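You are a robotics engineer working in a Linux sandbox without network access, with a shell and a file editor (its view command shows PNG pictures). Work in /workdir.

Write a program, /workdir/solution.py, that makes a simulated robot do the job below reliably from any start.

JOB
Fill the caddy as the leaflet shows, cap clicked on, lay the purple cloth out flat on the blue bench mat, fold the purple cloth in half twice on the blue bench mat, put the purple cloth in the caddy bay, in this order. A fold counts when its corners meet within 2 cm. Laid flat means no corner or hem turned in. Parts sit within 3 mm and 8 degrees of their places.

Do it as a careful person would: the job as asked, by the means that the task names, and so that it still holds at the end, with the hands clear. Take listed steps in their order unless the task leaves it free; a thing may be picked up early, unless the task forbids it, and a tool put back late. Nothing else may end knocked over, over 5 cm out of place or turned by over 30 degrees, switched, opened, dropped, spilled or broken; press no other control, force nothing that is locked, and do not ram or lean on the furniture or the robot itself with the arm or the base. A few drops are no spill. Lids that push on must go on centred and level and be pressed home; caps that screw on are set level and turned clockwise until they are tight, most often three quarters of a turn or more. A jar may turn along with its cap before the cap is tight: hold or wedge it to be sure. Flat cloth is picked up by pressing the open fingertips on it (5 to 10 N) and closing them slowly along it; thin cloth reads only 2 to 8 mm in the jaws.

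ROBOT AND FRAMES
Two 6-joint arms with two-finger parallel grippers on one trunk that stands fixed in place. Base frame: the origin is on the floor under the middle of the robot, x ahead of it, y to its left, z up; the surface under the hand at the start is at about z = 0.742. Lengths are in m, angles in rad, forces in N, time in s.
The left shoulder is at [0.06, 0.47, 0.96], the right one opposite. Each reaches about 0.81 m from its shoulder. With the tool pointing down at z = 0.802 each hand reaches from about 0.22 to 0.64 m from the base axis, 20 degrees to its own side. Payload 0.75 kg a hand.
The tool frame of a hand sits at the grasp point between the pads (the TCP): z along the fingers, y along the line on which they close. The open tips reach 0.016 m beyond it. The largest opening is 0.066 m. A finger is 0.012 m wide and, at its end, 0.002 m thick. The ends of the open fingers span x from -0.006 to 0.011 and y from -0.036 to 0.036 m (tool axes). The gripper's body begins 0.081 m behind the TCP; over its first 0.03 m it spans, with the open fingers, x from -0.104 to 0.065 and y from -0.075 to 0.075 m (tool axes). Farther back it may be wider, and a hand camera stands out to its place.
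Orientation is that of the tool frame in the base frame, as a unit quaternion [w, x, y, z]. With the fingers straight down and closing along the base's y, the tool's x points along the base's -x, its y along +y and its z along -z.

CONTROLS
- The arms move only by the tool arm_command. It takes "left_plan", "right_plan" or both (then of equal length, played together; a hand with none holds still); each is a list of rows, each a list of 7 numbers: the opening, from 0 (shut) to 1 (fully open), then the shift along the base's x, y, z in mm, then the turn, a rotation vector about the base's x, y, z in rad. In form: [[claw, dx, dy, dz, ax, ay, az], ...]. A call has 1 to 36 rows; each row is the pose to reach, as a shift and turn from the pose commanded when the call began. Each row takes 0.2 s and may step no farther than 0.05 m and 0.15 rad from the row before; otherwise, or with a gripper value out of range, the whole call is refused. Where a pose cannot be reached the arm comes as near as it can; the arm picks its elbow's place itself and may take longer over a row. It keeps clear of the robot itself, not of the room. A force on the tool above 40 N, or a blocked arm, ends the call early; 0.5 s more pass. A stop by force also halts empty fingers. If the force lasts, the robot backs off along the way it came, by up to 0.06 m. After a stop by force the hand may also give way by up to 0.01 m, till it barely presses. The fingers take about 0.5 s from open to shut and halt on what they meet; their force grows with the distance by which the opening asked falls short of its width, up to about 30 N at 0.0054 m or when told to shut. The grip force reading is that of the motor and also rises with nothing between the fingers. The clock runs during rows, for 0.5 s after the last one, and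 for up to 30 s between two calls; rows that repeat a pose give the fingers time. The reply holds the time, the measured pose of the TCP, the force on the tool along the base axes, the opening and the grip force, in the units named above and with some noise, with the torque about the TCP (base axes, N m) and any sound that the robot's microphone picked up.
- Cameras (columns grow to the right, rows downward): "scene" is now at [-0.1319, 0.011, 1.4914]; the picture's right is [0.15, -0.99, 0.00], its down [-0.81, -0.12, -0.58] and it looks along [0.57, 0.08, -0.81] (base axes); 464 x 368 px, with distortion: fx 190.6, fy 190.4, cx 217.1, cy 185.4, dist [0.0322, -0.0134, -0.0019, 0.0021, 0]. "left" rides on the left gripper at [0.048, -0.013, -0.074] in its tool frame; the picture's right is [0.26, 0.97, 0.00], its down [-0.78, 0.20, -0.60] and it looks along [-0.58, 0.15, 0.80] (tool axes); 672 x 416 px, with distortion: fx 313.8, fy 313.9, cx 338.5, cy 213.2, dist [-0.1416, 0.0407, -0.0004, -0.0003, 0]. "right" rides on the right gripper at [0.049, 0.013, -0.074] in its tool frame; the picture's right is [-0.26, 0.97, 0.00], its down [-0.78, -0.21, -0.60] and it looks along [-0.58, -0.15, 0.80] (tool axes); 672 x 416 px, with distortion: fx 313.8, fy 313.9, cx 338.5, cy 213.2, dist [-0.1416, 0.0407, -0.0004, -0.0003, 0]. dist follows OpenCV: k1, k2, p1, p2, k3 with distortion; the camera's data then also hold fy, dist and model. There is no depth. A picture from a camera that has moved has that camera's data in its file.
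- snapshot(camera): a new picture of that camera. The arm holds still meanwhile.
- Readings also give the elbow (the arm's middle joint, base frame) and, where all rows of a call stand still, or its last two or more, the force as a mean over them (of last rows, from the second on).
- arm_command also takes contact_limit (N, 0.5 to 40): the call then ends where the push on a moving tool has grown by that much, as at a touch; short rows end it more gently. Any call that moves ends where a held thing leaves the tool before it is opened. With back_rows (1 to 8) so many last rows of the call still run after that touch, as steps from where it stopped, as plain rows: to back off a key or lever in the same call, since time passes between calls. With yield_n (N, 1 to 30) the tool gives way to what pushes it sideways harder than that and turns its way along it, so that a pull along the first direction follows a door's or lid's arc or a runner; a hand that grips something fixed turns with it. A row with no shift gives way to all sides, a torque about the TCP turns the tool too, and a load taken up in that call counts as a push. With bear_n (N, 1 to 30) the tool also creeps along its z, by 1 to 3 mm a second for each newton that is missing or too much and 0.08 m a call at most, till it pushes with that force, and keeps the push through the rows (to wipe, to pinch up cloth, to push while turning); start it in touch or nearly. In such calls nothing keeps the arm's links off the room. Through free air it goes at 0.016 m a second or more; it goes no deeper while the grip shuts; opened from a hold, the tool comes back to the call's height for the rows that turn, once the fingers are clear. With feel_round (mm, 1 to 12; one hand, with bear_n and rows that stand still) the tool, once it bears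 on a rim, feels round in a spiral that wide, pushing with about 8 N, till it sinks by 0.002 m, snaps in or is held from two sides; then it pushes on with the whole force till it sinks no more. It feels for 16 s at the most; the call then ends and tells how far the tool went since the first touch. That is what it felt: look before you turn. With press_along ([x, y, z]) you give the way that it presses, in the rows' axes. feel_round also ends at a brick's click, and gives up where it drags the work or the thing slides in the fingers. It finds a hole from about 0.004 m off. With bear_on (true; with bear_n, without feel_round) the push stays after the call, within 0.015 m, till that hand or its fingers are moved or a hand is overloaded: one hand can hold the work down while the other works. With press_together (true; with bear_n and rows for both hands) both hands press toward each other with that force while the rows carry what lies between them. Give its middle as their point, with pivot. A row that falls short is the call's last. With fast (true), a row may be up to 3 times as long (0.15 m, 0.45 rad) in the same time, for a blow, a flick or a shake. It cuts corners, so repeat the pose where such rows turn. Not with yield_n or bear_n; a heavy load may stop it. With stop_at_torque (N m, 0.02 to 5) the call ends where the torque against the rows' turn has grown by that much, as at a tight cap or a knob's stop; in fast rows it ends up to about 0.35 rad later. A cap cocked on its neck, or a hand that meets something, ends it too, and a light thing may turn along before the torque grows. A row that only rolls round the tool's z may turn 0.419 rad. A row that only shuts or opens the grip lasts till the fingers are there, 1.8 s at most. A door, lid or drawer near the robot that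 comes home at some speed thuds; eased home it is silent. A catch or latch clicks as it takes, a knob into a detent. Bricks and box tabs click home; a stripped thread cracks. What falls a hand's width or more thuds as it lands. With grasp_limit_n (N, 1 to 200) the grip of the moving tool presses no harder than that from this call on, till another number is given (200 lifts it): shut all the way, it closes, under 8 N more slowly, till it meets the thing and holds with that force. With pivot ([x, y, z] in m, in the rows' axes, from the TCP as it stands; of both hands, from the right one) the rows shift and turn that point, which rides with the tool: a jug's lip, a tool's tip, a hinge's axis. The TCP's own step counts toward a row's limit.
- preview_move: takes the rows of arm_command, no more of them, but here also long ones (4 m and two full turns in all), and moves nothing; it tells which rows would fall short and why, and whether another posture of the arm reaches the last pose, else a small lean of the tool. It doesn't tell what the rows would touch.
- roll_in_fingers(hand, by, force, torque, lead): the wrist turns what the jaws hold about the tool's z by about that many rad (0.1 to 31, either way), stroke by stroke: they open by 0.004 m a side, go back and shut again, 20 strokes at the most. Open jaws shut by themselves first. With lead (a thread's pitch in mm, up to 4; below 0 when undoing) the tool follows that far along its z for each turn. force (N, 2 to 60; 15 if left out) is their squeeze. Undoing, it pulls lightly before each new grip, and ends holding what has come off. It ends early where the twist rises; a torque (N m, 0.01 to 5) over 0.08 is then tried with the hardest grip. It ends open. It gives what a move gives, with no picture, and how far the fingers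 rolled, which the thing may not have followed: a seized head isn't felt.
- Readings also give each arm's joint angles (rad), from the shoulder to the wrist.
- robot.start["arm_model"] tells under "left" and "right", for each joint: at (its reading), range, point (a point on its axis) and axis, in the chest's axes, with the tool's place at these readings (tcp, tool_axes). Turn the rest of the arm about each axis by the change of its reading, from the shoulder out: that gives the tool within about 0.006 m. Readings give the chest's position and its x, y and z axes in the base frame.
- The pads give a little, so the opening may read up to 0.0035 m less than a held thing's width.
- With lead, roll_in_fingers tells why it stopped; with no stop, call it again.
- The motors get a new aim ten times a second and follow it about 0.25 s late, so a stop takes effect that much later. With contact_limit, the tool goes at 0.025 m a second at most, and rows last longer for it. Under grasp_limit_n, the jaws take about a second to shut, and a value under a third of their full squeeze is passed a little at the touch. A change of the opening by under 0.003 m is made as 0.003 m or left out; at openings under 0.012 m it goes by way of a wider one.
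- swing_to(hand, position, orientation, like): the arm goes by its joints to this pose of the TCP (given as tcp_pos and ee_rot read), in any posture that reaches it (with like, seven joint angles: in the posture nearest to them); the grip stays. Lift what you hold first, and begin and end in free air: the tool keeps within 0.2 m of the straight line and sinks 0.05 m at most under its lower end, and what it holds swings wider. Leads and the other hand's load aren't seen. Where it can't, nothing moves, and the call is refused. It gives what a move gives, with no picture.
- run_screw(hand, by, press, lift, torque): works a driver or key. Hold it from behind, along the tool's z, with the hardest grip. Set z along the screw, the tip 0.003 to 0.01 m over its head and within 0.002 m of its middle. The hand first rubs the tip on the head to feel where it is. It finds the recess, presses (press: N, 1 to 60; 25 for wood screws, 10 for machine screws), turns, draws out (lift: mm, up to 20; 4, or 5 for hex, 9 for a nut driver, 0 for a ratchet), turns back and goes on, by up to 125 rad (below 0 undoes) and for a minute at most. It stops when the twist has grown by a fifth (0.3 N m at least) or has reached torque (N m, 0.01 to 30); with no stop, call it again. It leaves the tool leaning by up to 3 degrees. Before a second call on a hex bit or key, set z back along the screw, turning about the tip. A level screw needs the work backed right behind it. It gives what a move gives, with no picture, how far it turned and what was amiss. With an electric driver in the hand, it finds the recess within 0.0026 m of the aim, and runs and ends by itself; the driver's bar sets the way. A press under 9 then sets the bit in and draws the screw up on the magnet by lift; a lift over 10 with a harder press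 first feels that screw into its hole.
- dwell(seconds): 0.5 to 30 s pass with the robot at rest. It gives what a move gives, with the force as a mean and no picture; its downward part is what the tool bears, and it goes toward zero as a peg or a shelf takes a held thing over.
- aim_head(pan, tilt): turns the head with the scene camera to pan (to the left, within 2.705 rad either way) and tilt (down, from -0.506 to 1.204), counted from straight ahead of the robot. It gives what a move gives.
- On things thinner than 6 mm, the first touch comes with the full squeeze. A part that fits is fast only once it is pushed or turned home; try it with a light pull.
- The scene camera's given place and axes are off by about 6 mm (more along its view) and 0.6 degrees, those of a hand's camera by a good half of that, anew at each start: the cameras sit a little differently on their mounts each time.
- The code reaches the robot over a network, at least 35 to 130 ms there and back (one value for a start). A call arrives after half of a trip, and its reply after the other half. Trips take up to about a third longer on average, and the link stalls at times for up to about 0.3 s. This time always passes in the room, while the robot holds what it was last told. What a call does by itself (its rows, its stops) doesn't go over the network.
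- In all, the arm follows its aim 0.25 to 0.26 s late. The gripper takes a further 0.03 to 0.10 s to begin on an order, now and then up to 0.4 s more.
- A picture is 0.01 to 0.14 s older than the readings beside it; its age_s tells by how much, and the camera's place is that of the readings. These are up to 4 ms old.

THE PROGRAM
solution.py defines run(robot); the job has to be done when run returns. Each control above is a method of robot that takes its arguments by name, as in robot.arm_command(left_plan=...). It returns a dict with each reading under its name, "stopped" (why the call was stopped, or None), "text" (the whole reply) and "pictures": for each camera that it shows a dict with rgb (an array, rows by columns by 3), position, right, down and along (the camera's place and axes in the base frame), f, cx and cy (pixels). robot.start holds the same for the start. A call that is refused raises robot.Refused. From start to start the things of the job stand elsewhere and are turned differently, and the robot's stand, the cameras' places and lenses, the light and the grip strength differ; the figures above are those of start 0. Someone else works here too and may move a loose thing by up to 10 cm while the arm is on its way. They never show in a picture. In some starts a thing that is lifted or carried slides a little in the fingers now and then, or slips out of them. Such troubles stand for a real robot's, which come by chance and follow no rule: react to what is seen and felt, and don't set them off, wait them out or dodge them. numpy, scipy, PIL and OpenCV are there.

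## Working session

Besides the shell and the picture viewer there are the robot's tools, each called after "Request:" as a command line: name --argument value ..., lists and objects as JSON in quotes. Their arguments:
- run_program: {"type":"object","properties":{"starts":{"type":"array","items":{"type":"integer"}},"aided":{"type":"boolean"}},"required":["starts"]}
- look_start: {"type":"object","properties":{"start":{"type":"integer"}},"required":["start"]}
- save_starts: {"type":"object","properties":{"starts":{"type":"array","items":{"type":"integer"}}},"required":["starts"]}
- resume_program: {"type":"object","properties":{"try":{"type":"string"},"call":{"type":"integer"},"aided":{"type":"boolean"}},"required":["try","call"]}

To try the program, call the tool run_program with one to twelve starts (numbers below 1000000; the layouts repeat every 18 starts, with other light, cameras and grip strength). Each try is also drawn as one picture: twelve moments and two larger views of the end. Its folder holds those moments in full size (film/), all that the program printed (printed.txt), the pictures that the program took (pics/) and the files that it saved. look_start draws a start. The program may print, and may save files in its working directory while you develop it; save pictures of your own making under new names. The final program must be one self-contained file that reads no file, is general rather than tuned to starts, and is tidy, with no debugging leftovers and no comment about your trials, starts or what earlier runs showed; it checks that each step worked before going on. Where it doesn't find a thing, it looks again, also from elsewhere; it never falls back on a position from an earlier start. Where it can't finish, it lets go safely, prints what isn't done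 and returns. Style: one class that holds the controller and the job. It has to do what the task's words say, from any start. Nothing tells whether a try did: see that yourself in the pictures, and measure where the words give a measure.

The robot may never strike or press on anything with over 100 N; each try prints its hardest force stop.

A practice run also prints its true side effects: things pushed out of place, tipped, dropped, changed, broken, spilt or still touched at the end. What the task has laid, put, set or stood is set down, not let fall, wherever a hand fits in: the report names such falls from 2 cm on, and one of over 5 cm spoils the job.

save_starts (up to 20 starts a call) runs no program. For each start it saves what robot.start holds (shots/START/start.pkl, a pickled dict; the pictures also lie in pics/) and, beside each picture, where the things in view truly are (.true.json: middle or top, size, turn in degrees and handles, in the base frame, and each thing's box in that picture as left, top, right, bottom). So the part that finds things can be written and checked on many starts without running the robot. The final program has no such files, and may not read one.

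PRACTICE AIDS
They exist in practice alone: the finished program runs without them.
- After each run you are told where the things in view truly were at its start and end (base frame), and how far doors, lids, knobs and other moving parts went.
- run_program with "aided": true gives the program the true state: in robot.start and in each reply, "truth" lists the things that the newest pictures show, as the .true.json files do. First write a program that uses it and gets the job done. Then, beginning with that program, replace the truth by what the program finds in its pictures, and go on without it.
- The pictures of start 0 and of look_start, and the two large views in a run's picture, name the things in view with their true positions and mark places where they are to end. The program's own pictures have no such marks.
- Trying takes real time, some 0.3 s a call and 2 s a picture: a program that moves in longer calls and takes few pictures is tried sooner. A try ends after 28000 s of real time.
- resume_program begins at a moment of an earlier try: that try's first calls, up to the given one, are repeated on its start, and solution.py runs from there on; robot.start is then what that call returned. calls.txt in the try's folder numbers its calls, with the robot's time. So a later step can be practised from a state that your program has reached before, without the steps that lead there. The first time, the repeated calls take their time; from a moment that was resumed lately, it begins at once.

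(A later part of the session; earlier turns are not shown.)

Request:
run_program --starts '[526,527,528,529,530,531,532,533,534,535,536,537]'

```text
start 526: the program ran to its end; ended at 898 s after 359 calls; force stops 0; side effects: none; picture: runs/138_start526/film.png
truly, at the start (base frame, m): screen cleaner bottle middle [0.631, -0.42, 0.791], turned -35.0 degrees; swab tube middle [0.456, -0.118, 0.784], turned 104.0 degrees; dust brush middle [0.559, -0.341, 0.793], turned -82.0 degrees; spray cap middle [0.516, -0.353, 0.756], turned -91.0 degrees; purple cloth middle [0.394, 0.265, 0.756], its own corners [[0.419, 0.337, 0.75], [0.363, 0.266, 0.741], [0.353, 0.152, 0.743], [0.487, 0.291, 0.741]], 23% lying open; blue bench mat top [0.455, -0.15, 0.742], turned -90.0 degrees; caddy bay top [0.301, -0.335, 0.746], turned -90.0 degrees; cleaning caddy middle [0.335, -0.335, 0.757], turned -90.0 degrees; leaflet middle [0.646, -0.018, 0.875], turned -88.0 degrees
truly, at the end (base frame, m): screen cleaner bottle middle [0.435, -0.279, 0.795], turned -13.0 degrees; swab tube middle [0.433, -0.338, 0.788], turned 110.0 degrees; dust brush middle [0.433, -0.398, 0.797], turned -71.0 degrees; spray cap middle [0.435, -0.279, 0.834], turned -79.0 degrees; purple cloth middle [0.384, 0.003, 0.745], its own corners [[0.4, 0.17, 0.744], [0.246, -0.085, 0.744], [0.258, -0.102, 0.746], [0.398, 0.162, 0.743]], 52% lying open; blue bench mat top [0.455, -0.15, 0.742], turned -90.0 degrees; caddy bay top [0.299, -0.337, 0.746], turned -91.0 degrees; red scrap tray middle [0.38, 0.57, 0.754], turned -90.0 degrees; cleaning caddy middle [0.333, -0.337, 0.757], turned -91.0 degrees; back cover middle [0.385, -0.755, 0.748], turned -95.0 degrees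; slim battery middle [0.53, -0.665, 0.756], turned -90.0 degrees; grey bumper middle [0.313, 0.795, 0.771], turned -90.0 degrees; phone bezel middle [0.38, 0.795, 0.77], turned -90.0 degrees; cracked display middle [0.38, 0.795, 0.768], turned -90.0 degrees; rugged phone body middle [0.38, 0.795, 0.763], turned -90.0 degrees; orange bumper middle [0.446, 0.795, 0.771], turned -90.0 degrees
Trying again: a corner of the folded cloth is not in its place
Not done: laying flat, folding and stowing the cloth (the cloth does not lie flat on the mat)

start 527: the program ran to its end; ended at 589 s after 255 calls; force stops 0; side effects: none; picture: runs/138_start527/film.png
truly, at the start (base frame, m): screen cleaner bottle middle [0.647, -0.424, 0.791], turned -117.0 degrees; swab tube middle [0.618, -0.549, 0.784], turned -84.0 degrees; dust brush middle [0.651, -0.476, 0.793], turned -113.0 degrees; spray cap middle [0.559, -0.263, 0.756], turned 166.0 degrees; purple cloth middle [0.451, 0.186, 0.754], its own corners [[0.46, 0.247, 0.744], [0.408, 0.181, 0.741], [0.442, 0.055, 0.743], [0.541, 0.257, 0.741]], 29% lying open; blue bench mat top [0.555, -0.25, 0.742], turned -90.0 degrees; caddy bay top [0.401, -0.435, 0.746], turned -90.0 degrees; cleaning caddy middle [0.435, -0.435, 0.757], turned -90.0 degrees; leaflet middle [0.792, -0.29, 0.875], turned -91.0 degrees
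truly, at the end (base frame, m): screen cleaner bottle middle [0.531, -0.376, 0.795], turned -58.0 degrees; swab tube middle [0.533, -0.436, 0.788], turned -28.0 degrees; dust brush middle [0.532, -0.496, 0.797], turned -117.0 degrees; spray cap middle [0.531, -0.376, 0.834], turned 155.0 degrees; purple cloth middle [0.384, -0.453, 0.758], its own corners [[0.422, -0.355, 0.748], [0.45, -0.442, 0.75], [0.414, -0.363, 0.751], [0.422, -0.36, 0.747]], 23% lying open; blue bench mat top [0.555, -0.25, 0.742], turned -90.0 degrees; caddy bay top [0.398, -0.438, 0.746], turned -89.0 degrees; cleaning caddy middle [0.432, -0.438, 0.757], turned -89.0 degrees; red scrap tray middle [0.48, 0.47, 0.754], turned -90.0 degrees; grey bumper middle [0.414, 0.695, 0.771], turned -90.0 degrees; phone bezel middle [0.48, 0.695, 0.77], turned -90.0 degrees; cracked display middle [0.48, 0.695, 0.768], turned -90.0 degrees; rugged phone body middle [0.48, 0.695, 0.763], turned -90.0 degrees; orange bumper middle [0.546, 0.695, 0.771], turned -90.0 degrees

start 528: the program ran to its end; ended at 822 s after 327 calls; force stops 0; side effects: none; picture: runs/138_start528/film.png
truly, at the start (base frame, m): screen cleaner bottle middle [0.472, -0.297, 0.791], turned 28.0 degrees; swab tube middle [0.611, -0.378, 0.784], turned 118.0 degrees; dust brush middle [0.638, -0.473, 0.793], turned -91.0 degrees; spray cap middle [0.565, -0.447, 0.756], turned -152.0 degrees; purple cloth middle [0.426, 0.267, 0.757], its own corners [[0.435, 0.346, 0.747], [0.392, 0.273, 0.741], [0.416, 0.135, 0.741], [0.525, 0.319, 0.741]], 27% lying open; blue bench mat top [0.455, -0.25, 0.742], turned -90.0 degrees; caddy bay top [0.301, -0.435, 0.746], turned -90.0 degrees; cleaning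 caddy middle [0.335, -0.435, 0.757], turned -90.0 degrees; leaflet middle [0.649, -0.087, 0.875], turned -100.0 degrees
truly, at the end (base frame, m): screen cleaner bottle middle [0.43, -0.377, 0.795], turned 6.0 degrees; swab tube middle [0.43, -0.436, 0.788], turned 157.0 degrees; dust brush middle [0.43, -0.498, 0.797], turned -70.0 degrees; spray cap middle [0.43, -0.377, 0.834], turned -152.0 degrees; purple cloth middle [0.466, 0.017, 0.748], its own corners [[0.473, 0.104, 0.741], [0.493, 0.126, 0.741], [0.471, 0.128, 0.756], [0.478, 0.087, 0.743]], 28% lying open; blue bench mat top [0.455, -0.25, 0.742], turned -90.0 degrees; caddy bay top [0.296, -0.437, 0.746], turned -90.0 degrees; cleaning caddy middle [0.33, -0.437, 0.757], turned -90.0 degrees; red scrap tray middle [0.38, 0.47, 0.754], turned -90.0 degrees; phone bezel middle [0.38, 0.695, 0.77], turned -90.0 degrees; cracked display middle [0.38, 0.695, 0.768], turned -90.0 degrees; rugged phone body middle [0.38, 0.695, 0.763], turned -90.0 degrees; orange bumper middle [0.446, 0.695, 0.771], turned -90.0 degrees; slim battery middle [0.53, -0.765, 0.756], turned -90.0 degrees
Trying again: the cloth is not neatly folded
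Not done: laying flat, folding and stowing the cloth (the cloth does not lie flat on the mat)

start 529: the program ran to its end; ended at 770 s after 309 calls; force stops 0; side effects: none; picture: runs/138_start529/film.png
truly, at the start (base frame, m): screen cleaner bottle middle [0.524, -0.116, 0.791], turned -113.0 degrees; swab tube middle [0.557, -0.457, 0.784], turned -145.0 degrees; dust brush middle [0.55, -0.333, 0.793], turned -67.0 degrees; spray cap middle [0.564, -0.403, 0.756], turned 70.0 degrees; purple cloth middle [0.367, 0.273, 0.756], its own corners [[0.397, 0.337, 0.743], [0.324, 0.292, 0.741], [0.297, 0.167, 0.747], [0.485, 0.293, 0.741]], 29% lying open; blue bench mat top [0.455, -0.15, 0.742], turned -90.0 degrees; caddy bay top [0.301, -0.335, 0.746], turned -90.0 degrees; back cover middle [0.385, -0.755, 0.748], turned -95.0 degrees; phone frame middle [0.385, -0.855, 0.745], turned -86.0 degrees; main board middle [0.53, -0.755, 0.756], turned -90.0 degrees; board rest middle [0.53, -0.755, 0.747], turned -90.0 degrees; charging board middle [0.53, -0.845, 0.756], turned -90.0 degrees; slim battery middle [0.53, -0.665, 0.756], turned -90.0 degrees; leaflet middle [0.688, -0.062, 0.875], turned -93.0 degrees
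truly, at the end (base frame, m): screen cleaner bottle middle [0.432, -0.279, 0.795], turned -124.0 degrees; swab tube middle [0.431, -0.339, 0.788], turned -97.0 degrees; dust brush middle [0.432, -0.4, 0.797], turned -86.0 degrees; spray cap middle [0.432, -0.279, 0.834], turned -140.0 degrees; purple cloth middle [0.275, -0.34, 0.763], its own corners [[0.297, -0.257, 0.747], [0.31, -0.244, 0.747], [0.3, -0.243, 0.755], [0.265, -0.264, 0.747]], 21% lying open; blue bench mat top [0.455, -0.15, 0.742], turned -90.0 degrees; caddy bay top [0.297, -0.338, 0.746], turned -90.0 degrees; red scrap tray middle [0.38, 0.57, 0.754], turned -90.0 degrees; cleaning caddy middle [0.331, -0.339, 0.757], turned -90.0 degrees; back cover middle [0.385, -0.755, 0.748], turned -95.0 degrees; slim battery middle [0.53, -0.665, 0.756], turned -90.0 degrees; phone bezel middle [0.38, 0.795, 0.77], turned -90.0 degrees; cracked display middle [0.38, 0.795, 0.768], turned -90.0 degrees; rugged phone body middle [0.38, 0.795, 0.763], turned -90.0 degrees; main board middle [0.53, -0.755, 0.756], turned -90.0 degrees; orange bumper middle [0.446, 0.795, 0.771], turned -90.0 degrees

start 530: the program ran to its end; ended at 567 s after 242 calls; force stops 0; side effects: none; picture: runs/138_start530/film.png
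truly, at the start (base frame, m): screen cleaner bottle middle [0.514, -0.4, 0.791], turned 173.0 degrees; swab tube middle [0.541, -0.299, 0.784], turned -7.0 degrees; dust brush middle [0.579, -0.499, 0.793], turned -111.0 degrees; spray cap middle [0.544, -0.203, 0.756], turned -149.0 degrees; purple cloth middle [0.407, 0.27, 0.757], its own corners [[0.433, 0.34, 0.744], [0.38, 0.269, 0.741], [0.334, 0.165, 0.741], [0.518, 0.299, 0.741]], 29% lying open; blue bench mat top [0.455, -0.2, 0.742], turned -90.0 degrees; caddy bay top [0.301, -0.385, 0.746], turned -90.0 degrees; cleaning caddy middle [0.335, -0.385, 0.757], turned -90.0 degrees; leaflet middle [0.678, -0.149, 0.875], turned -90.0 degrees
truly, at the end (base frame, m): screen cleaner bottle middle [0.433, -0.325, 0.795], turned -175.0 degrees; swab tube middle [0.434, -0.385, 0.788], turned 15.0 degrees; dust brush middle [0.434, -0.444, 0.797], turned -118.0 degrees; spray cap middle [0.433, -0.325, 0.834], turned -173.0 degrees; purple cloth middle [0.286, -0.388, 0.755], its own corners [[0.305, -0.29, 0.763], [0.309, -0.299, 0.754], [0.307, -0.298, 0.756], [0.301, -0.29, 0.757]], 24% lying open; blue bench mat top [0.455, -0.2, 0.742], turned -90.0 degrees; caddy bay top [0.299, -0.386, 0.746], turned -90.0 degrees; cleaning caddy middle [0.333, -0.385, 0.757], turned -90.0 degrees; red scrap tray middle [0.38, 0.52, 0.754], turned -90.0 degrees; phone bezel middle [0.38, 0.745, 0.77], turned -90.0 degrees; cracked display middle [0.38, 0.745, 0.768], turned -90.0 degrees; rugged phone body middle [0.38, 0.745, 0.763], turned -90.0 degrees; orange bumper middle [0.446, 0.745, 0.771], turned -90.0 degrees; slim battery middle [0.53, -0.715, 0.756], turned -90.0 degrees; back cover middle [0.385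, -0.805, 0.748], turned -95.0 degrees

start 531: the program ran to its end; ended at 559 s after 243 calls; force stops 0; side effects: none; picture: runs/138_start531/film.png
truly, at the start (base frame, m): screen cleaner bottle middle [0.522, -0.335, 0.791], turned -36.0 degrees; swab tube middle [0.415, -0.062, 0.784], turned 108.0 degrees; dust brush middle [0.638, -0.372, 0.793], turned -108.0 degrees; spray cap middle [0.471, -0.143, 0.756], turned 44.0 degrees; purple cloth middle [0.378, 0.302, 0.758], its own corners [[0.41, 0.368, 0.745], [0.345, 0.301, 0.741], [0.339, 0.184, 0.743], [0.489, 0.315, 0.741]], 26% lying open; blue bench mat top [0.455, -0.15, 0.742], turned -90.0 degrees; caddy bay top [0.301, -0.335, 0.746], turned -90.0 degrees; cleaning caddy middle [0.335, -0.335, 0.757], turned -90.0 degrees; leaflet middle [0.72, -0.133, 0.875], turned -91.0 degrees
truly, at the end (base frame, m): screen cleaner bottle middle [0.429, -0.28, 0.795], turned -25.0 degrees; swab tube middle [0.428, -0.341, 0.788], turned 110.0 degrees; dust brush middle [0.427, -0.401, 0.797], turned -162.0 degrees; spray cap middle [0.429, -0.28, 0.834], turned 33.0 degrees; purple cloth middle [0.284, -0.351, 0.755], its own corners [[0.336, -0.264, 0.748], [0.334, -0.261, 0.752], [0.314, -0.26, 0.755], [0.331, -0.27, 0.747]], 25% lying open; blue bench mat top [0.455, -0.15, 0.742], turned -90.0 degrees; caddy bay top [0.294, -0.338, 0.746], turned -91.0 degrees; red scrap tray middle [0.38, 0.57, 0.754], turned -90.0 degrees; cleaning caddy middle [0.328, -0.338, 0.757], turned -91.0 degrees; back cover middle [0.385, -0.755, 0.748], turned -95.0 degrees; slim battery middle [0.53, -0.665, 0.756], turned -90.0 degrees; grey bumper middle [0.314, 0.795, 0.771],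 turned -90.0 degrees; phone bezel middle [0.38, 0.795, 0.77], turned -90.0 degrees; cracked display middle [0.38, 0.795, 0.768], turned -90.0 degrees; rugged phone body middle [0.38, 0.795, 0.763], turned -90.0 degrees; main board middle [0.53, -0.755, 0.756], turned -90.0 degrees

start 532: the program ran to its end; ended at 580 s after 253 calls; force stops 0; side effects: none; picture: runs/138_start532/film.png
truly, at the start (base frame, m): screen cleaner bottle middle [0.729, -0.419, 0.791], turned 32.0 degrees; swab tube middle [0.598, -0.125, 0.784], turned -118.0 degrees; dust brush middle [0.611, -0.304, 0.793], turned -71.0 degrees; spray cap middle [0.692, -0.316, 0.756], turned -29.0 degrees; purple cloth middle [0.5, 0.331, 0.756], its own corners [[0.507, 0.408, 0.743], [0.459, 0.349, 0.741], [0.482, 0.203, 0.741], [0.602, 0.377, 0.741]], 28% lying open; blue bench mat top [0.555, -0.15, 0.742], turned -90.0 degrees; caddy bay top [0.401, -0.335, 0.746], turned -90.0 degrees; back cover middle [0.485, -0.755, 0.748], turned -95.0 degrees; phone frame middle [0.485, -0.855, 0.745], turned -86.0 degrees
truly, at the end (base frame, m): screen cleaner bottle middle [0.527, -0.275, 0.795], turned 79.0 degrees; swab tube middle [0.527, -0.334, 0.788], turned -121.0 degrees; dust brush middle [0.526, -0.395, 0.797], turned -77.0 degrees; spray cap middle [0.527, -0.275, 0.834], turned -21.0 degrees; purple cloth middle [0.377, -0.347, 0.761], its own corners [[0.415, -0.256, 0.749], [0.426, -0.261, 0.748], [0.401, -0.257, 0.751], [0.418, -0.264, 0.747]], 20% lying open; blue bench mat top [0.555, -0.15, 0.742], turned -90.0 degrees; caddy bay top [0.392, -0.335, 0.746], turned -90.0 degrees; red scrap tray middle [0.48, 0.57, 0.754], turned -90.0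 degrees; cleaning caddy middle [0.426, -0.335, 0.757], turned -90.0 degrees; back cover middle [0.485, -0.755, 0.748], turned -95.0 degrees; grey bumper middle [0.413, 0.795, 0.771], turned -90.0 degrees; phone bezel middle [0.48, 0.795, 0.77], turned -90.0 degrees; cracked display middle [0.48, 0.795, 0.768], turned -90.0 degrees

start 533: the program ran to its end; ended at 563 s after 242 calls; force stops 0; side effects: none; picture: runs/138_start533/film.png
truly, at the start (base frame, m): screen cleaner bottle middle [0.661, -0.244, 0.791], turned 107.0 degrees; swab tube middle [0.62, -0.195, 0.784], turned 104.0 degrees; dust brush middle [0.663, -0.35, 0.793], turned -111.0 degrees; spray cap middle [0.616, -0.41, 0.756], turned -122.0 degrees; purple cloth middle [0.493, 0.431, 0.755], its own corners [[0.548, 0.484, 0.748], [0.465, 0.466, 0.741], [0.384, 0.352, 0.741], [0.604, 0.406, 0.741]], 30% lying open; blue bench mat top [0.555, -0.1, 0.742], turned -90.0 degrees; caddy bay top [0.401, -0.285, 0.746], turned -90.0 degrees; back cover middle [0.485, -0.705, 0.748], turned -95.0 degrees; phone frame middle [0.485, -0.805, 0.745], turned -86.0 degrees
truly, at the end (base frame, m): screen cleaner bottle middle [0.531, -0.226, 0.795], turned 56.0 degrees; swab tube middle [0.532, -0.285, 0.788], turned 79.0 degrees; dust brush middle [0.531, -0.345, 0.797], turned -122.0 degrees; spray cap middle [0.531, -0.226, 0.834], turned -103.0 degrees; purple cloth middle [0.387, -0.293, 0.754], its own corners [[0.417, -0.197, 0.749], [0.421, -0.202, 0.753], [0.406, -0.201, 0.758], [0.414, -0.202, 0.747]], 25% lying open; blue bench mat top [0.555, -0.1, 0.742], turned -90.0 degrees; caddy bay top [0.397, -0.286, 0.746], turned -90.0 degrees; red scrap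 tray middle [0.48, 0.62, 0.754], turned -90.0 degrees; cleaning caddy middle [0.431, -0.286, 0.757], turned -90.0 degrees; back cover middle [0.485, -0.705, 0.748], turned -95.0 degrees; slim battery middle [0.63, -0.615, 0.756], turned -90.0 degrees; phone frame middle [0.485, -0.805, 0.745], turned -86.0 degrees

start 534: the program ran to its end; ended at 561 s after 242 calls; force stops 0; side effects: none; picture: runs/138_start534/film.png
truly, at the start (base frame, m): screen cleaner bottle middle [0.5, -0.089, 0.791], turned 172.0 degrees; swab tube middle [0.445, -0.139, 0.784], turned -153.0 degrees; dust brush middle [0.619, -0.312, 0.793], turned -84.0 degrees; spray cap middle [0.56, -0.374, 0.756], turned 31.0 degrees; purple cloth middle [0.423, 0.385, 0.756], its own corners [[0.418, 0.461, 0.741], [0.382, 0.391, 0.741], [0.396, 0.269, 0.759], [0.527, 0.431, 0.741]], 27% lying open; blue bench mat top [0.455, -0.1, 0.742], turned -90.0 degrees; caddy bay top [0.301, -0.285, 0.746], turned -90.0 degrees; cleaning caddy middle [0.335, -0.285, 0.757], turned -90.0 degrees
truly, at the end (base frame, m): screen cleaner bottle middle [0.432, -0.226, 0.795], turned 163.0 degrees; swab tube middle [0.431, -0.286, 0.788], turned -154.0 degrees; dust brush middle [0.43, -0.346, 0.797], turned -87.0 degrees; spray cap middle [0.432, -0.226, 0.834], turned 52.0 degrees; purple cloth middle [0.285, -0.297, 0.753], its own corners [[0.344, -0.215, 0.749], [0.335, -0.211, 0.747], [0.326, -0.209, 0.754], [0.34, -0.217, 0.747]], 25% lying open; blue bench mat top [0.455, -0.1, 0.742], turned -90.0 degrees; caddy bay top [0.296, -0.285, 0.746], turned -91.0 degrees; red scrap tray middle [0.38, 0.62, 0.754], turned -90.0 degrees; cleaning caddy middle [0.33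, -0.285, 0.757], turned -91.0 degrees; back cover middle [0.385, -0.705, 0.748], turned -95.0 degrees; slim battery middle [0.53, -0.615, 0.756], turned -90.0 degrees; main board middle [0.53, -0.705, 0.756], turned -90.0 degrees; board rest middle [0.53, -0.705, 0.747], turned -90.0 degrees; phone frame middle [0.385, -0.805, 0.745], turned -86.0 degrees; grey bumper middle [0.313, 0.845, 0.771], turned -90.0 degrees

start 535: the program ran to its end; ended at 715 s after 292 calls; force stops 0; side effects: none; picture: runs/138_start535/film.png
truly, at the start (base frame, m): screen cleaner bottle middle [0.531, -0.405, 0.791], turned -111.0 degrees; swab tube middle [0.381, -0.279, 0.784], turned 59.0 degrees; dust brush middle [0.522, -0.5, 0.793], turned -109.0 degrees; spray cap middle [0.593, -0.559, 0.756], turned -141.0 degrees; purple cloth middle [0.331, 0.155, 0.757], its own corners [[0.37, 0.212, 0.742], [0.291, 0.171, 0.741], [0.262, 0.057, 0.749], [0.446, 0.16, 0.741]], 26% lying open; blue bench mat top [0.455, -0.25, 0.742], turned -90.0 degrees; caddy bay top [0.301, -0.435, 0.746], turned -90.0 degrees; cleaning caddy middle [0.335, -0.435, 0.757], turned -90.0 degrees; leaflet middle [0.637, -0.143, 0.875], turned -96.0 degrees
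truly, at the end (base frame, m): screen cleaner bottle middle [0.434, -0.379, 0.795], turned -90.0 degrees; swab tube middle [0.433, -0.439, 0.788], turned 77.0 degrees; dust brush middle [0.433, -0.499, 0.797], turned -94.0 degrees; spray cap middle [0.434, -0.379, 0.834], turned -126.0 degrees; purple cloth middle [0.293, -0.447, 0.757], its own corners [[0.342, -0.36, 0.749], [0.346, -0.357, 0.755], [0.333, -0.36, 0.762], [0.342, -0.369, 0.747]], 23% lying open; blue bench mat top [0.455, -0.25, 0.742], turned -90.0 degrees; caddy bay top [0.299, -0.438, 0.746], turned -90.0 degrees; cleaning caddy middle [0.333, -0.438, 0.757], turned -90.0 degrees; red scrap tray middle [0.38, 0.47, 0.754], turned -90.0 degrees; grey bumper middle [0.314, 0.695, 0.771], turned -90.0 degrees; phone bezel middle [0.38, 0.695, 0.77], turned -90.0 degrees; cracked display middle [0.38, 0.695, 0.768], turned -90.0 degrees; rugged phone body middle [0.38, 0.695, 0.763], turned -90.0 degrees; orange bumper middle [0.446, 0.695, 0.771], turned -90.0 degrees; slim battery middle [0.53, -0.765, 0.756], turned -90.0 degrees

start 536: the program ran to its end; ended at 819 s after 327 calls; force stops 0; side effects: none; picture: runs/138_start536/film.png
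truly, at the start (base frame, m): screen cleaner bottle middle [0.588, -0.456, 0.791], turned 55.0 degrees; swab tube middle [0.4, -0.165, 0.784], turned -137.0 degrees; dust brush middle [0.623, -0.32, 0.793], turned -86.0 degrees; spray cap middle [0.539, -0.289, 0.756], turned -70.0 degrees; purple cloth middle [0.372, 0.242, 0.755], its own corners [[0.412, 0.306, 0.75], [0.341, 0.272, 0.741], [0.276, 0.137, 0.743], [0.492, 0.246, 0.741]], 32% lying open; blue bench mat top [0.455, -0.15, 0.742], turned -90.0 degrees; caddy bay top [0.301, -0.335, 0.746], turned -90.0 degrees; leaflet middle [0.581, -0.005, 0.875], turned -87.0 degrees; cleaning caddy middle [0.335, -0.335, 0.757], turned -90.0 degrees
truly, at the end (base frame, m): screen cleaner bottle middle [0.433, -0.277, 0.795], turned 80.0 degrees; swab tube middle [0.432, -0.338, 0.788], turned -130.0 degrees; dust brush middle [0.432, -0.398, 0.797], turned -105.0 degrees; spray cap middle [0.433, -0.277, 0.834], turned -74.0 degrees; purple cloth middle [0.348, 0.0, 0.749], its own corners [[0.442, 0.141, 0.743], [0.295, 0.1, 0.756], [0.228, -0.16, 0.745], [0.485, -0.119, 0.743]], 67% lying open; blue bench mat top [0.455, -0.15, 0.742], turned -90.0 degrees; caddy bay top [0.298, -0.337, 0.746], turned -91.0 degrees; red scrap tray middle [0.38, 0.57, 0.754], turned -90.0 degrees; cleaning caddy middle [0.332, -0.337, 0.757], turned -91.0 degrees; back cover middle [0.385, -0.755, 0.748], turned -95.0 degrees; slim battery middle [0.53, -0.665, 0.756], turned -90.0 degrees; grey bumper middle [0.314, 0.795, 0.771], turned -90.0 degrees; phone bezel middle [0.38, 0.795, 0.77], turned -90.0 degrees; cracked display middle [0.38, 0.795, 0.768], turned -90.0 degrees; rugged phone body middle [0.38, 0.795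, 0.763], turned -90.0 degrees; orange bumper middle [0.446, 0.795, 0.771], turned -90.0 degrees
Not done: laying flat, folding and stowing the cloth (the cloth does not lie flat on the mat)

start 537: the program ran to its end; ended at 576 s after 242 calls; force stops 0; side effects: none; picture: runs/138_start537/film.png
truly, at the start (base frame, m): screen cleaner bottle middle [0.437, -0.096, 0.791], turned 176.0 degrees; swab tube middle [0.617, -0.427, 0.784], turned 80.0 degrees; dust brush middle [0.613, -0.305, 0.793], turned -84.0 degrees; spray cap middle [0.594, -0.363, 0.756], turned 103.0 degrees; purple cloth middle [0.396, 0.32, 0.758], its own corners [[0.428, 0.386, 0.745], [0.352, 0.325, 0.741], [0.337, 0.214, 0.741], [0.506, 0.327, 0.746]], 26% lying open; blue bench mat top [0.455, -0.15, 0.742], turned -90.0 degrees; caddy bay top [0.301, -0.335, 0.746], turned -90.0 degrees; back cover middle [0.385, -0.755, 0.748], turned -95.0 degrees; phone frame middle [0.385, -0.855, 0.745], turned -86.0 degrees; main board middle [0.53, -0.755, 0.756], turned -90.0 degrees; board rest middle [0.53, -0.755, 0.747], turned -90.0 degrees; charging board middle [0.53, -0.845, 0.756], turned -90.0 degrees; leaflet middle [0.663, -0.012, 0.875], turned -103.0 degrees; slim battery middle [0.53, -0.665, 0.756], turned -90.0 degrees
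truly, at the end (base frame, m): screen cleaner bottle middle [0.437, -0.275, 0.795], turned 159.0 degrees; swab tube middle [0.435, -0.336, 0.788], turned 125.0 degrees; dust brush middle [0.436, -0.396, 0.797], turned -74.0 degrees; spray cap middle [0.437, -0.275, 0.834], turned 163.0 degrees; purple cloth middle [0.283, -0.341, 0.755], its own corners [[0.319, -0.255, 0.748], [0.324, -0.244, 0.747], [0.321, -0.245, 0.754], [0.324, -0.262, 0.747]], 24% lying open; blue bench mat top [0.455, -0.15, 0.742], turned -90.0 degrees; caddy bay top [0.302, -0.334, 0.746], turned -90.0 degrees; red scrap tray middle [0.38, 0.57, 0.754], turned -90.0 degrees; cleaning caddy middle [0.336, -0.335, 0.757], turned -90.0 degrees; back cover middle [0.385, -0.755, 0.748], turned -95.0 degrees; slim battery middle [0.53, -0.665, 0.756], turned -90.0 degrees; grey bumper middle [0.314, 0.795, 0.771], turned -90.0 degrees; phone bezel middle [0.38, 0.795, 0.77], turned -90.0 degrees; cracked display middle [0.38, 0.795, 0.768], turned -90.0 degrees; rugged phone body middle [0.38, 0.795, 0.763], turned -90.0 degrees; main board middle [0.53, -0.755, 0.756], turned -90.0 degrees
```

```bash
cd /workdir; ls src; wc -l src/* solution.py; grep -n "PATIENCE\|TOWING" src/*.py
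```

```text
10_geom.py
20_vision.py
30_cloth_vision.py
40_robot.py
50_parts.py
60_cloth.py
70_spread.py
80_fold.py
85_stow.py
90_job.py
   305 src/10_geom.py
   279 src/20_vision.py
   119 src/30_cloth_vision.py
   356 src/40_robot.py
   412 src/50_parts.py
   197 src/60_cloth.py
   185 src/70_spread.py
   176 src/80_fold.py
    46 src/85_stow.py
    44 src/90_job.py
  2068 solution.py
  4187 total
src/10_geom.py:42:TOWING = ((0, 0.17, 0.075), (-0.005, 0.06, 0.085), (-0.01, -0.02, 0.08), (-0.032, -0.066, 0.05),
src/10_geom.py:44:PATIENCE = 800  # The time after which the cloth is not spread out anew (s).
src/70_spread.py:22:                if self.reading["clock"] > PATIENCE:
src/85_stow.py:26:        stops = [(*(0.8 * place + 0.2 * carry(self.bay(), TOWING[0])[:2]), BENCH + 0.04), *carry(self.bay(), TOWING)]
```

```bash
cd /workdir; cat src/7* 2>/dev/null | head -420
```

```text
    # ------------------------------------------------------------ laying the cloth flat

    def sheet_place(self):
        """Where the middle of the flat cloth's near hem belongs."""
        x, y = self.belief[self.slots["mat"]][:2]
        return np.array([x - MAT_HALF[0] + 0.004, np.clip(0, y + 0.09, y + 0.175)])

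    def lay_flat(self):
        """Work the cloth until it lies flat on the mat; return its corners."""
        curl, shortfall, dragged, stroked = 0.008, 0.006, False, []
        for attempt in range(1, 25):
            try:
                outline = self.find_cloth()
                corners = quadrangle(outline)
                if outline.area>0.8*CLOTH**2: print('ACT true',(np.linalg.norm(truec(self)-np.roll(truec(self),1,0),axis=1)*1000).round().astype(int),((truec(self)[:,2]-BENCH)*1000).round().astype(int))
                curls = bluntness(outline, corners)
                print('FLAT?',(side_lengths(corners)*1000).round(),(curls*1000).round())
                spread = fills_square(outline, corners, shortfall) and outside(self.landmark("mat"), MAT_HALF, corners).max() < 0.006
                if spread and curls.max() < curl:
                    return corners
                if self.reading["clock"] > PATIENCE:
                    break
                if outline.area > 0.92 * CLOTH ** 2:
                    curl, shortfall = min(curl + 0.001, 0.014), min(shortfall + 0.0015, 0.012)
                if spread and curls.max() < 0.02 and curls.argmax() not in stroked:
                    stroked.append(curls.argmax())
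                    self.stroke_corner(corners[stroked[-1]], unit(outline.centre - corners[stroked[-1]]))
                    continue
                least = 0.002 if outline.area > SHEET else 0.12 if dragged else 0.25
                stuck = attempt % 5 == 0 and outline.area < 0.6 * CLOTH ** 2
                dragged, stroked = stuck or not self.hang_out(outline, least), []
                if dragged:
                    self.drag_out(outline)
            except Trouble as trouble:
                print(f"Trying again: {trouble}")
                self.put_down()
        raise Trouble("the cloth does not lie flat on the mat")

    def stroke_corner(self, corner, inward):
        """Stroke a corner that stands up outwards and press it down, if a hand gets there."""
        ways = [(touch, side) for side, swing in product(SIDES, (0, np.pi / 2))
                for touch in self.touches(side, corner + 0.01 * inward, heading_of(inward) + swing, 0.035 * inward)[:1]]
        for touch, side in sorted(ways, key=lambda way: way[0].cost)[:1]:
            self.park(OTHER[side])
            self.travel(side, shifted(touch.pose, (*(0.035 * inward), 0.045)), grip=0.012 / OPENING)
            self.go(side, shifted(touch.pose, (*(0.035 * inward), 0.005)), shifted(touch.pose, UP * 0.003), step=0.008, free=False)
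            self.bear({side: np.zeros((4, 6))}, force=3)
            self.lift([side])

    def freshness(self, corner):
        """Less for a corner each time that taking it has left it where it was."""
        return 0.4 ** sum(np.linalg.norm(corner.point - point) < 0.012 for point in self.spent)

    def corner_touches(self, side, corner, hem, flips=(0, 1)):
        """The ways to pinch a corner with the fingers closing along one of its hems, or nearly so."""
        along = corner.hems[hem]
        across = leftward(along) * np.sign(cross(along, corner.inward))
        for twist in (0, 0.3, -0.3):
            place = corner.point + (PINCH / 2 + 0.008) * along + (BITE + abs(twist) * PINCH / 2) * across
            found = self.touches(side, place, heading_of(across) + twist, flips=flips)
            if found:
                break
        return found

    def aim_at_corner(self, side, touch, corner, hem):
        """Go over a corner and correct the touch's pose by a close look."""
        self.spent.append(corner.point)
        self.hover(side, touch)
        for seen in cloth_corners(self.close_up(side, corner.point)):
            if np.linalg.norm(seen.point - corner.point) < 0.022 and seen.inward @ corner.inward > 0.85:
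                return min(self.corner_touches(side, seen, hem, [touch.flip]), default=touch,
                           key=lambda other: abs(other.lean - touch.lean)).pose
        return touch.pose

    def plan_drag(self, outline, side):
        """The corner by which a hand best drags the cloth, the touch that takes it and the one at the drag's end; or None."""
        sign = SIGNS[side]
        goal = np.array([0.285, -0.045 * sign])

        def promise(corner):
            leading = unit(corner.point - outline.centre) @ unit(goal - outline.centre)
            shadow = np.roll(outline.shadow, 12 - corner.index)[:25].mean()
            return self.freshness(corner) * (0.1 + corner.score) * np.exp(2 * leading - 3 * shadow)
        for corner in sorted(cloth_corners(outline), key=promise, reverse=True):
            for touch in self.corner_touches(side, corner, int(sign > 0))[:1]:
                heading = touch.heading + np.clip((1.1 * sign - touch.heading + np.pi) % (2 * np.pi) - np.pi, -1, 1)
                for landing in self.touches(side, goal, heading, flips=[touch.flip])[:1]:
                    return corner, touch, landing
        return None

    def drag_out(self, outline):
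        """Pinch a corner and drag the cloth by it to where both hands reach, which draws its hems straight."""
        for side in SIDES if outline.centre[1] > -0.1 else SIDES[::-1]:
            plan = self.plan_drag(outline, side)
            if plan:
                break
        else:
            raise Trouble("no corner of the cloth can be reached")
        (corner, touch, landing), sign = plan, SIGNS[side]
        self.park(OTHER[side])
        report(self,'DRAG',[corner])
        self.pinch({side: self.aim_at_corner(side, touch, corner, int(sign > 0))})
        detour = shifted(landing.pose, (0.06, 0.26 * sign, 0.25))
        way = [shifted(self.tool(side), UP * 0.015), shifted(landing.pose, UP * 0.025)]
        if np.linalg.norm(corner.point - landing.place) < 0.12:
            way.insert(1, detour)
        if self.clearance(self.obstacles(), hand_points(0.01), way) < 0.003:
            way[1:-1] = [shifted(way[0], UP * 0.25), detour]
        self.bring({side: way}, 0.02)
        self.cloth = landing.place + (0.06, 0.14 * sign)
        self.unpinch({side: landing.pose}, 0.03 * bearing(landing.heading - sign * np.pi / 2), 0)

    def unpinch(self, poses, shift, spread):
        """Set pinched cloth down, spread the hands and open the fingers along it as they shift, so that the ridge lies flat."""
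        shares = np.r_[0, 0, np.linspace(0.1, 1, 10)]
        spreads = np.outer(np.linspace(0.6, 1, 12), (0, spread, 0))
        self.press({side: tilted(pose, 0.045 * np.sign(pose[:3, 1] @ shift)) for side, pose in poses.items()}, 4)
        print('ACT tilt',[round(float(self.tool(side)[2,1]*np.sign(pose[:3,1]@shift)),3) for side,pose in poses.items()],[rel(self,side,[int(np.argmin(np.linalg.norm(truec(self)-self.tips(side),axis=1)))],unit(shift[:2]))[0] for side in poses if self.robot.snapshot(camera=side)])
        self.bear({side: np.c_[np.outer(shares, shift) + SIGNS[side] * spreads, 0 * spreads] for side in poses},
                  dict.fromkeys(poses, shares * PINCH / OPENING), 4)
        self.lift(poses)

    def hang_out(self, outline, least):
        """Take both ends of a hem, let the cloth hang and lay it down again; False if no hem promises enough and can be taken."""
        def promise(hem):
            just_held = np.linalg.norm((hem.ends[0].point + hem.ends[1].point) / 2 - self.last_hem) < 0.07
            squaring = 0.5 * abs(hem.along[1]) if outline.area > SHEET else 0.2
            return hem.score * np.prod([self.freshness(end) for end in hem.ends]) * (0.1 if just_held else 1 + squaring)
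        for hem in sorted((hem for hem in cloth_hems(outline) if promise(hem) > least), key=promise, reverse=True):
            inwards = hem.along @ (0.3, -1) > 0
            ends = dict(zip(SIDES, (0, 1) if inwards else (1, 0)))
            shift = np.array([-0.068 if inwards else 0.058, 0, 0])
            try:
                touches = self.handiest({side: self.corner_touches(side, hem.ends[end], 1 - end, [0]) for side, end in ends.items()})
                lifting = self.plan(self.lifting(touches["left"].place, touches["right"].place))
                laying, landings = self.laying(shift)
            except Trouble:
                print('ACT skip')
                continue
            report(self,f'HANG {"in" if inwards else "out"} {promise(hem):.2f}',hem.ends)
            order = sorted(SIDES, key=lambda side: -np.linalg.norm((self.tool(side) - PARKED[side])[:3, 3]))
            self.pinch({side: self.aim_at_corner(side, touches[side], hem.ends[ends[side]], 1 - ends[side]) for side in order})
            self.bring({side: lifting[side] + laying[side][:1] for side in SIDES}, 0.025)
            self.take_reading(self.robot.dwell(seconds=1.5))
            hanging(self)
            self.bring({side: laying[side][1:-1] for side in SIDES}, 0.012)
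            self.bring({side: laying[side][-1:] for side in SIDES}, 0.006, free=False)
            self.last_hem = (self.tips("left") + self.tips("right"))[:2] / 2 + 0.077 * unit(shift[:2])
            self.cloth = self.last_hem - CLOTH / 2 * unit(shift[:2])
            self.unpinch({side: landing.pose for side, landing in landings.items()}, shift, 0.009)
            self.spent = []
            return True
        return False

    def lifting(self, left, right):
        """The stations on the way up with a hem that is taken at two places."""
        yaw = (heading_of(right - left) + 1.5 * np.pi) % (2 * np.pi) - 1.5 * np.pi
        centre, start, goal = (left + right) / 2, np.linalg.norm(right - left) / 2, self.sheet_place() + (0.17, 0)
        return [self.between_hands(centre + share * (goal - centre), 0.08 + 0.12 * share, yaw - share * (yaw + np.pi / 2),
                                   start + share * (max(start, 0.125) - start)) for share in (0.2, 0.6, 1)]

    def laying(self, shift):
        """The paths that trail a hanging cloth's lower hem on to the mat and lay the cloth down taut, and the touches at their ends."""
        edge, y = self.sheet_place()
        for far in np.arange(max(edge + 0.345, 0.58), 0.5, -0.005):
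            if self.from_leaflet(np.outer((-0.5, 0, 0.5), (0, CLOTH)) + (far, y)).min() > 0.005:
                break
        for short in np.arange(0, 0.07, 0.006):
            if shift[0] < 0:
                start, end = far + 0.015 - short, max(far - 0.267, edge + 0.1, 0.308)
            else:
                start, end = np.clip(far - 0.38, 0.168, 0.185), min(far, 0.58) - 0.083 - short
            way = np.sign(shift[0])
            steps = ((start, 0.29), (start, 0.258), (start + 0.035 * way, 0.235), (start + 0.12 * way, 0.17), (end - 0.025 * way, 0.08),
                     (end + 0.019 * way + 0.003, 0.036), (end + 0.002 * way, 0.008))
            try:
                landings = self.handiest({side: self.touches(side, (end, y + SIGNS[side] * HANG_HALF), -SIGNS[side] * np.pi / 2,
                                                             shift[:2], flips=[0]) for side in SIDES})
                print('ACT lay',round(start,3),round(end,3))
                return self.plan([self.between_hands(np.array([x, y]), height, -np.pi / 2, HANG_HALF, np.clip(3 * (x - 0.48), 0, 0.3))
                                  for x, height in steps]), landings
            except Trouble:
                continue
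        raise Trouble("there is no room to lay the cloth down")
```

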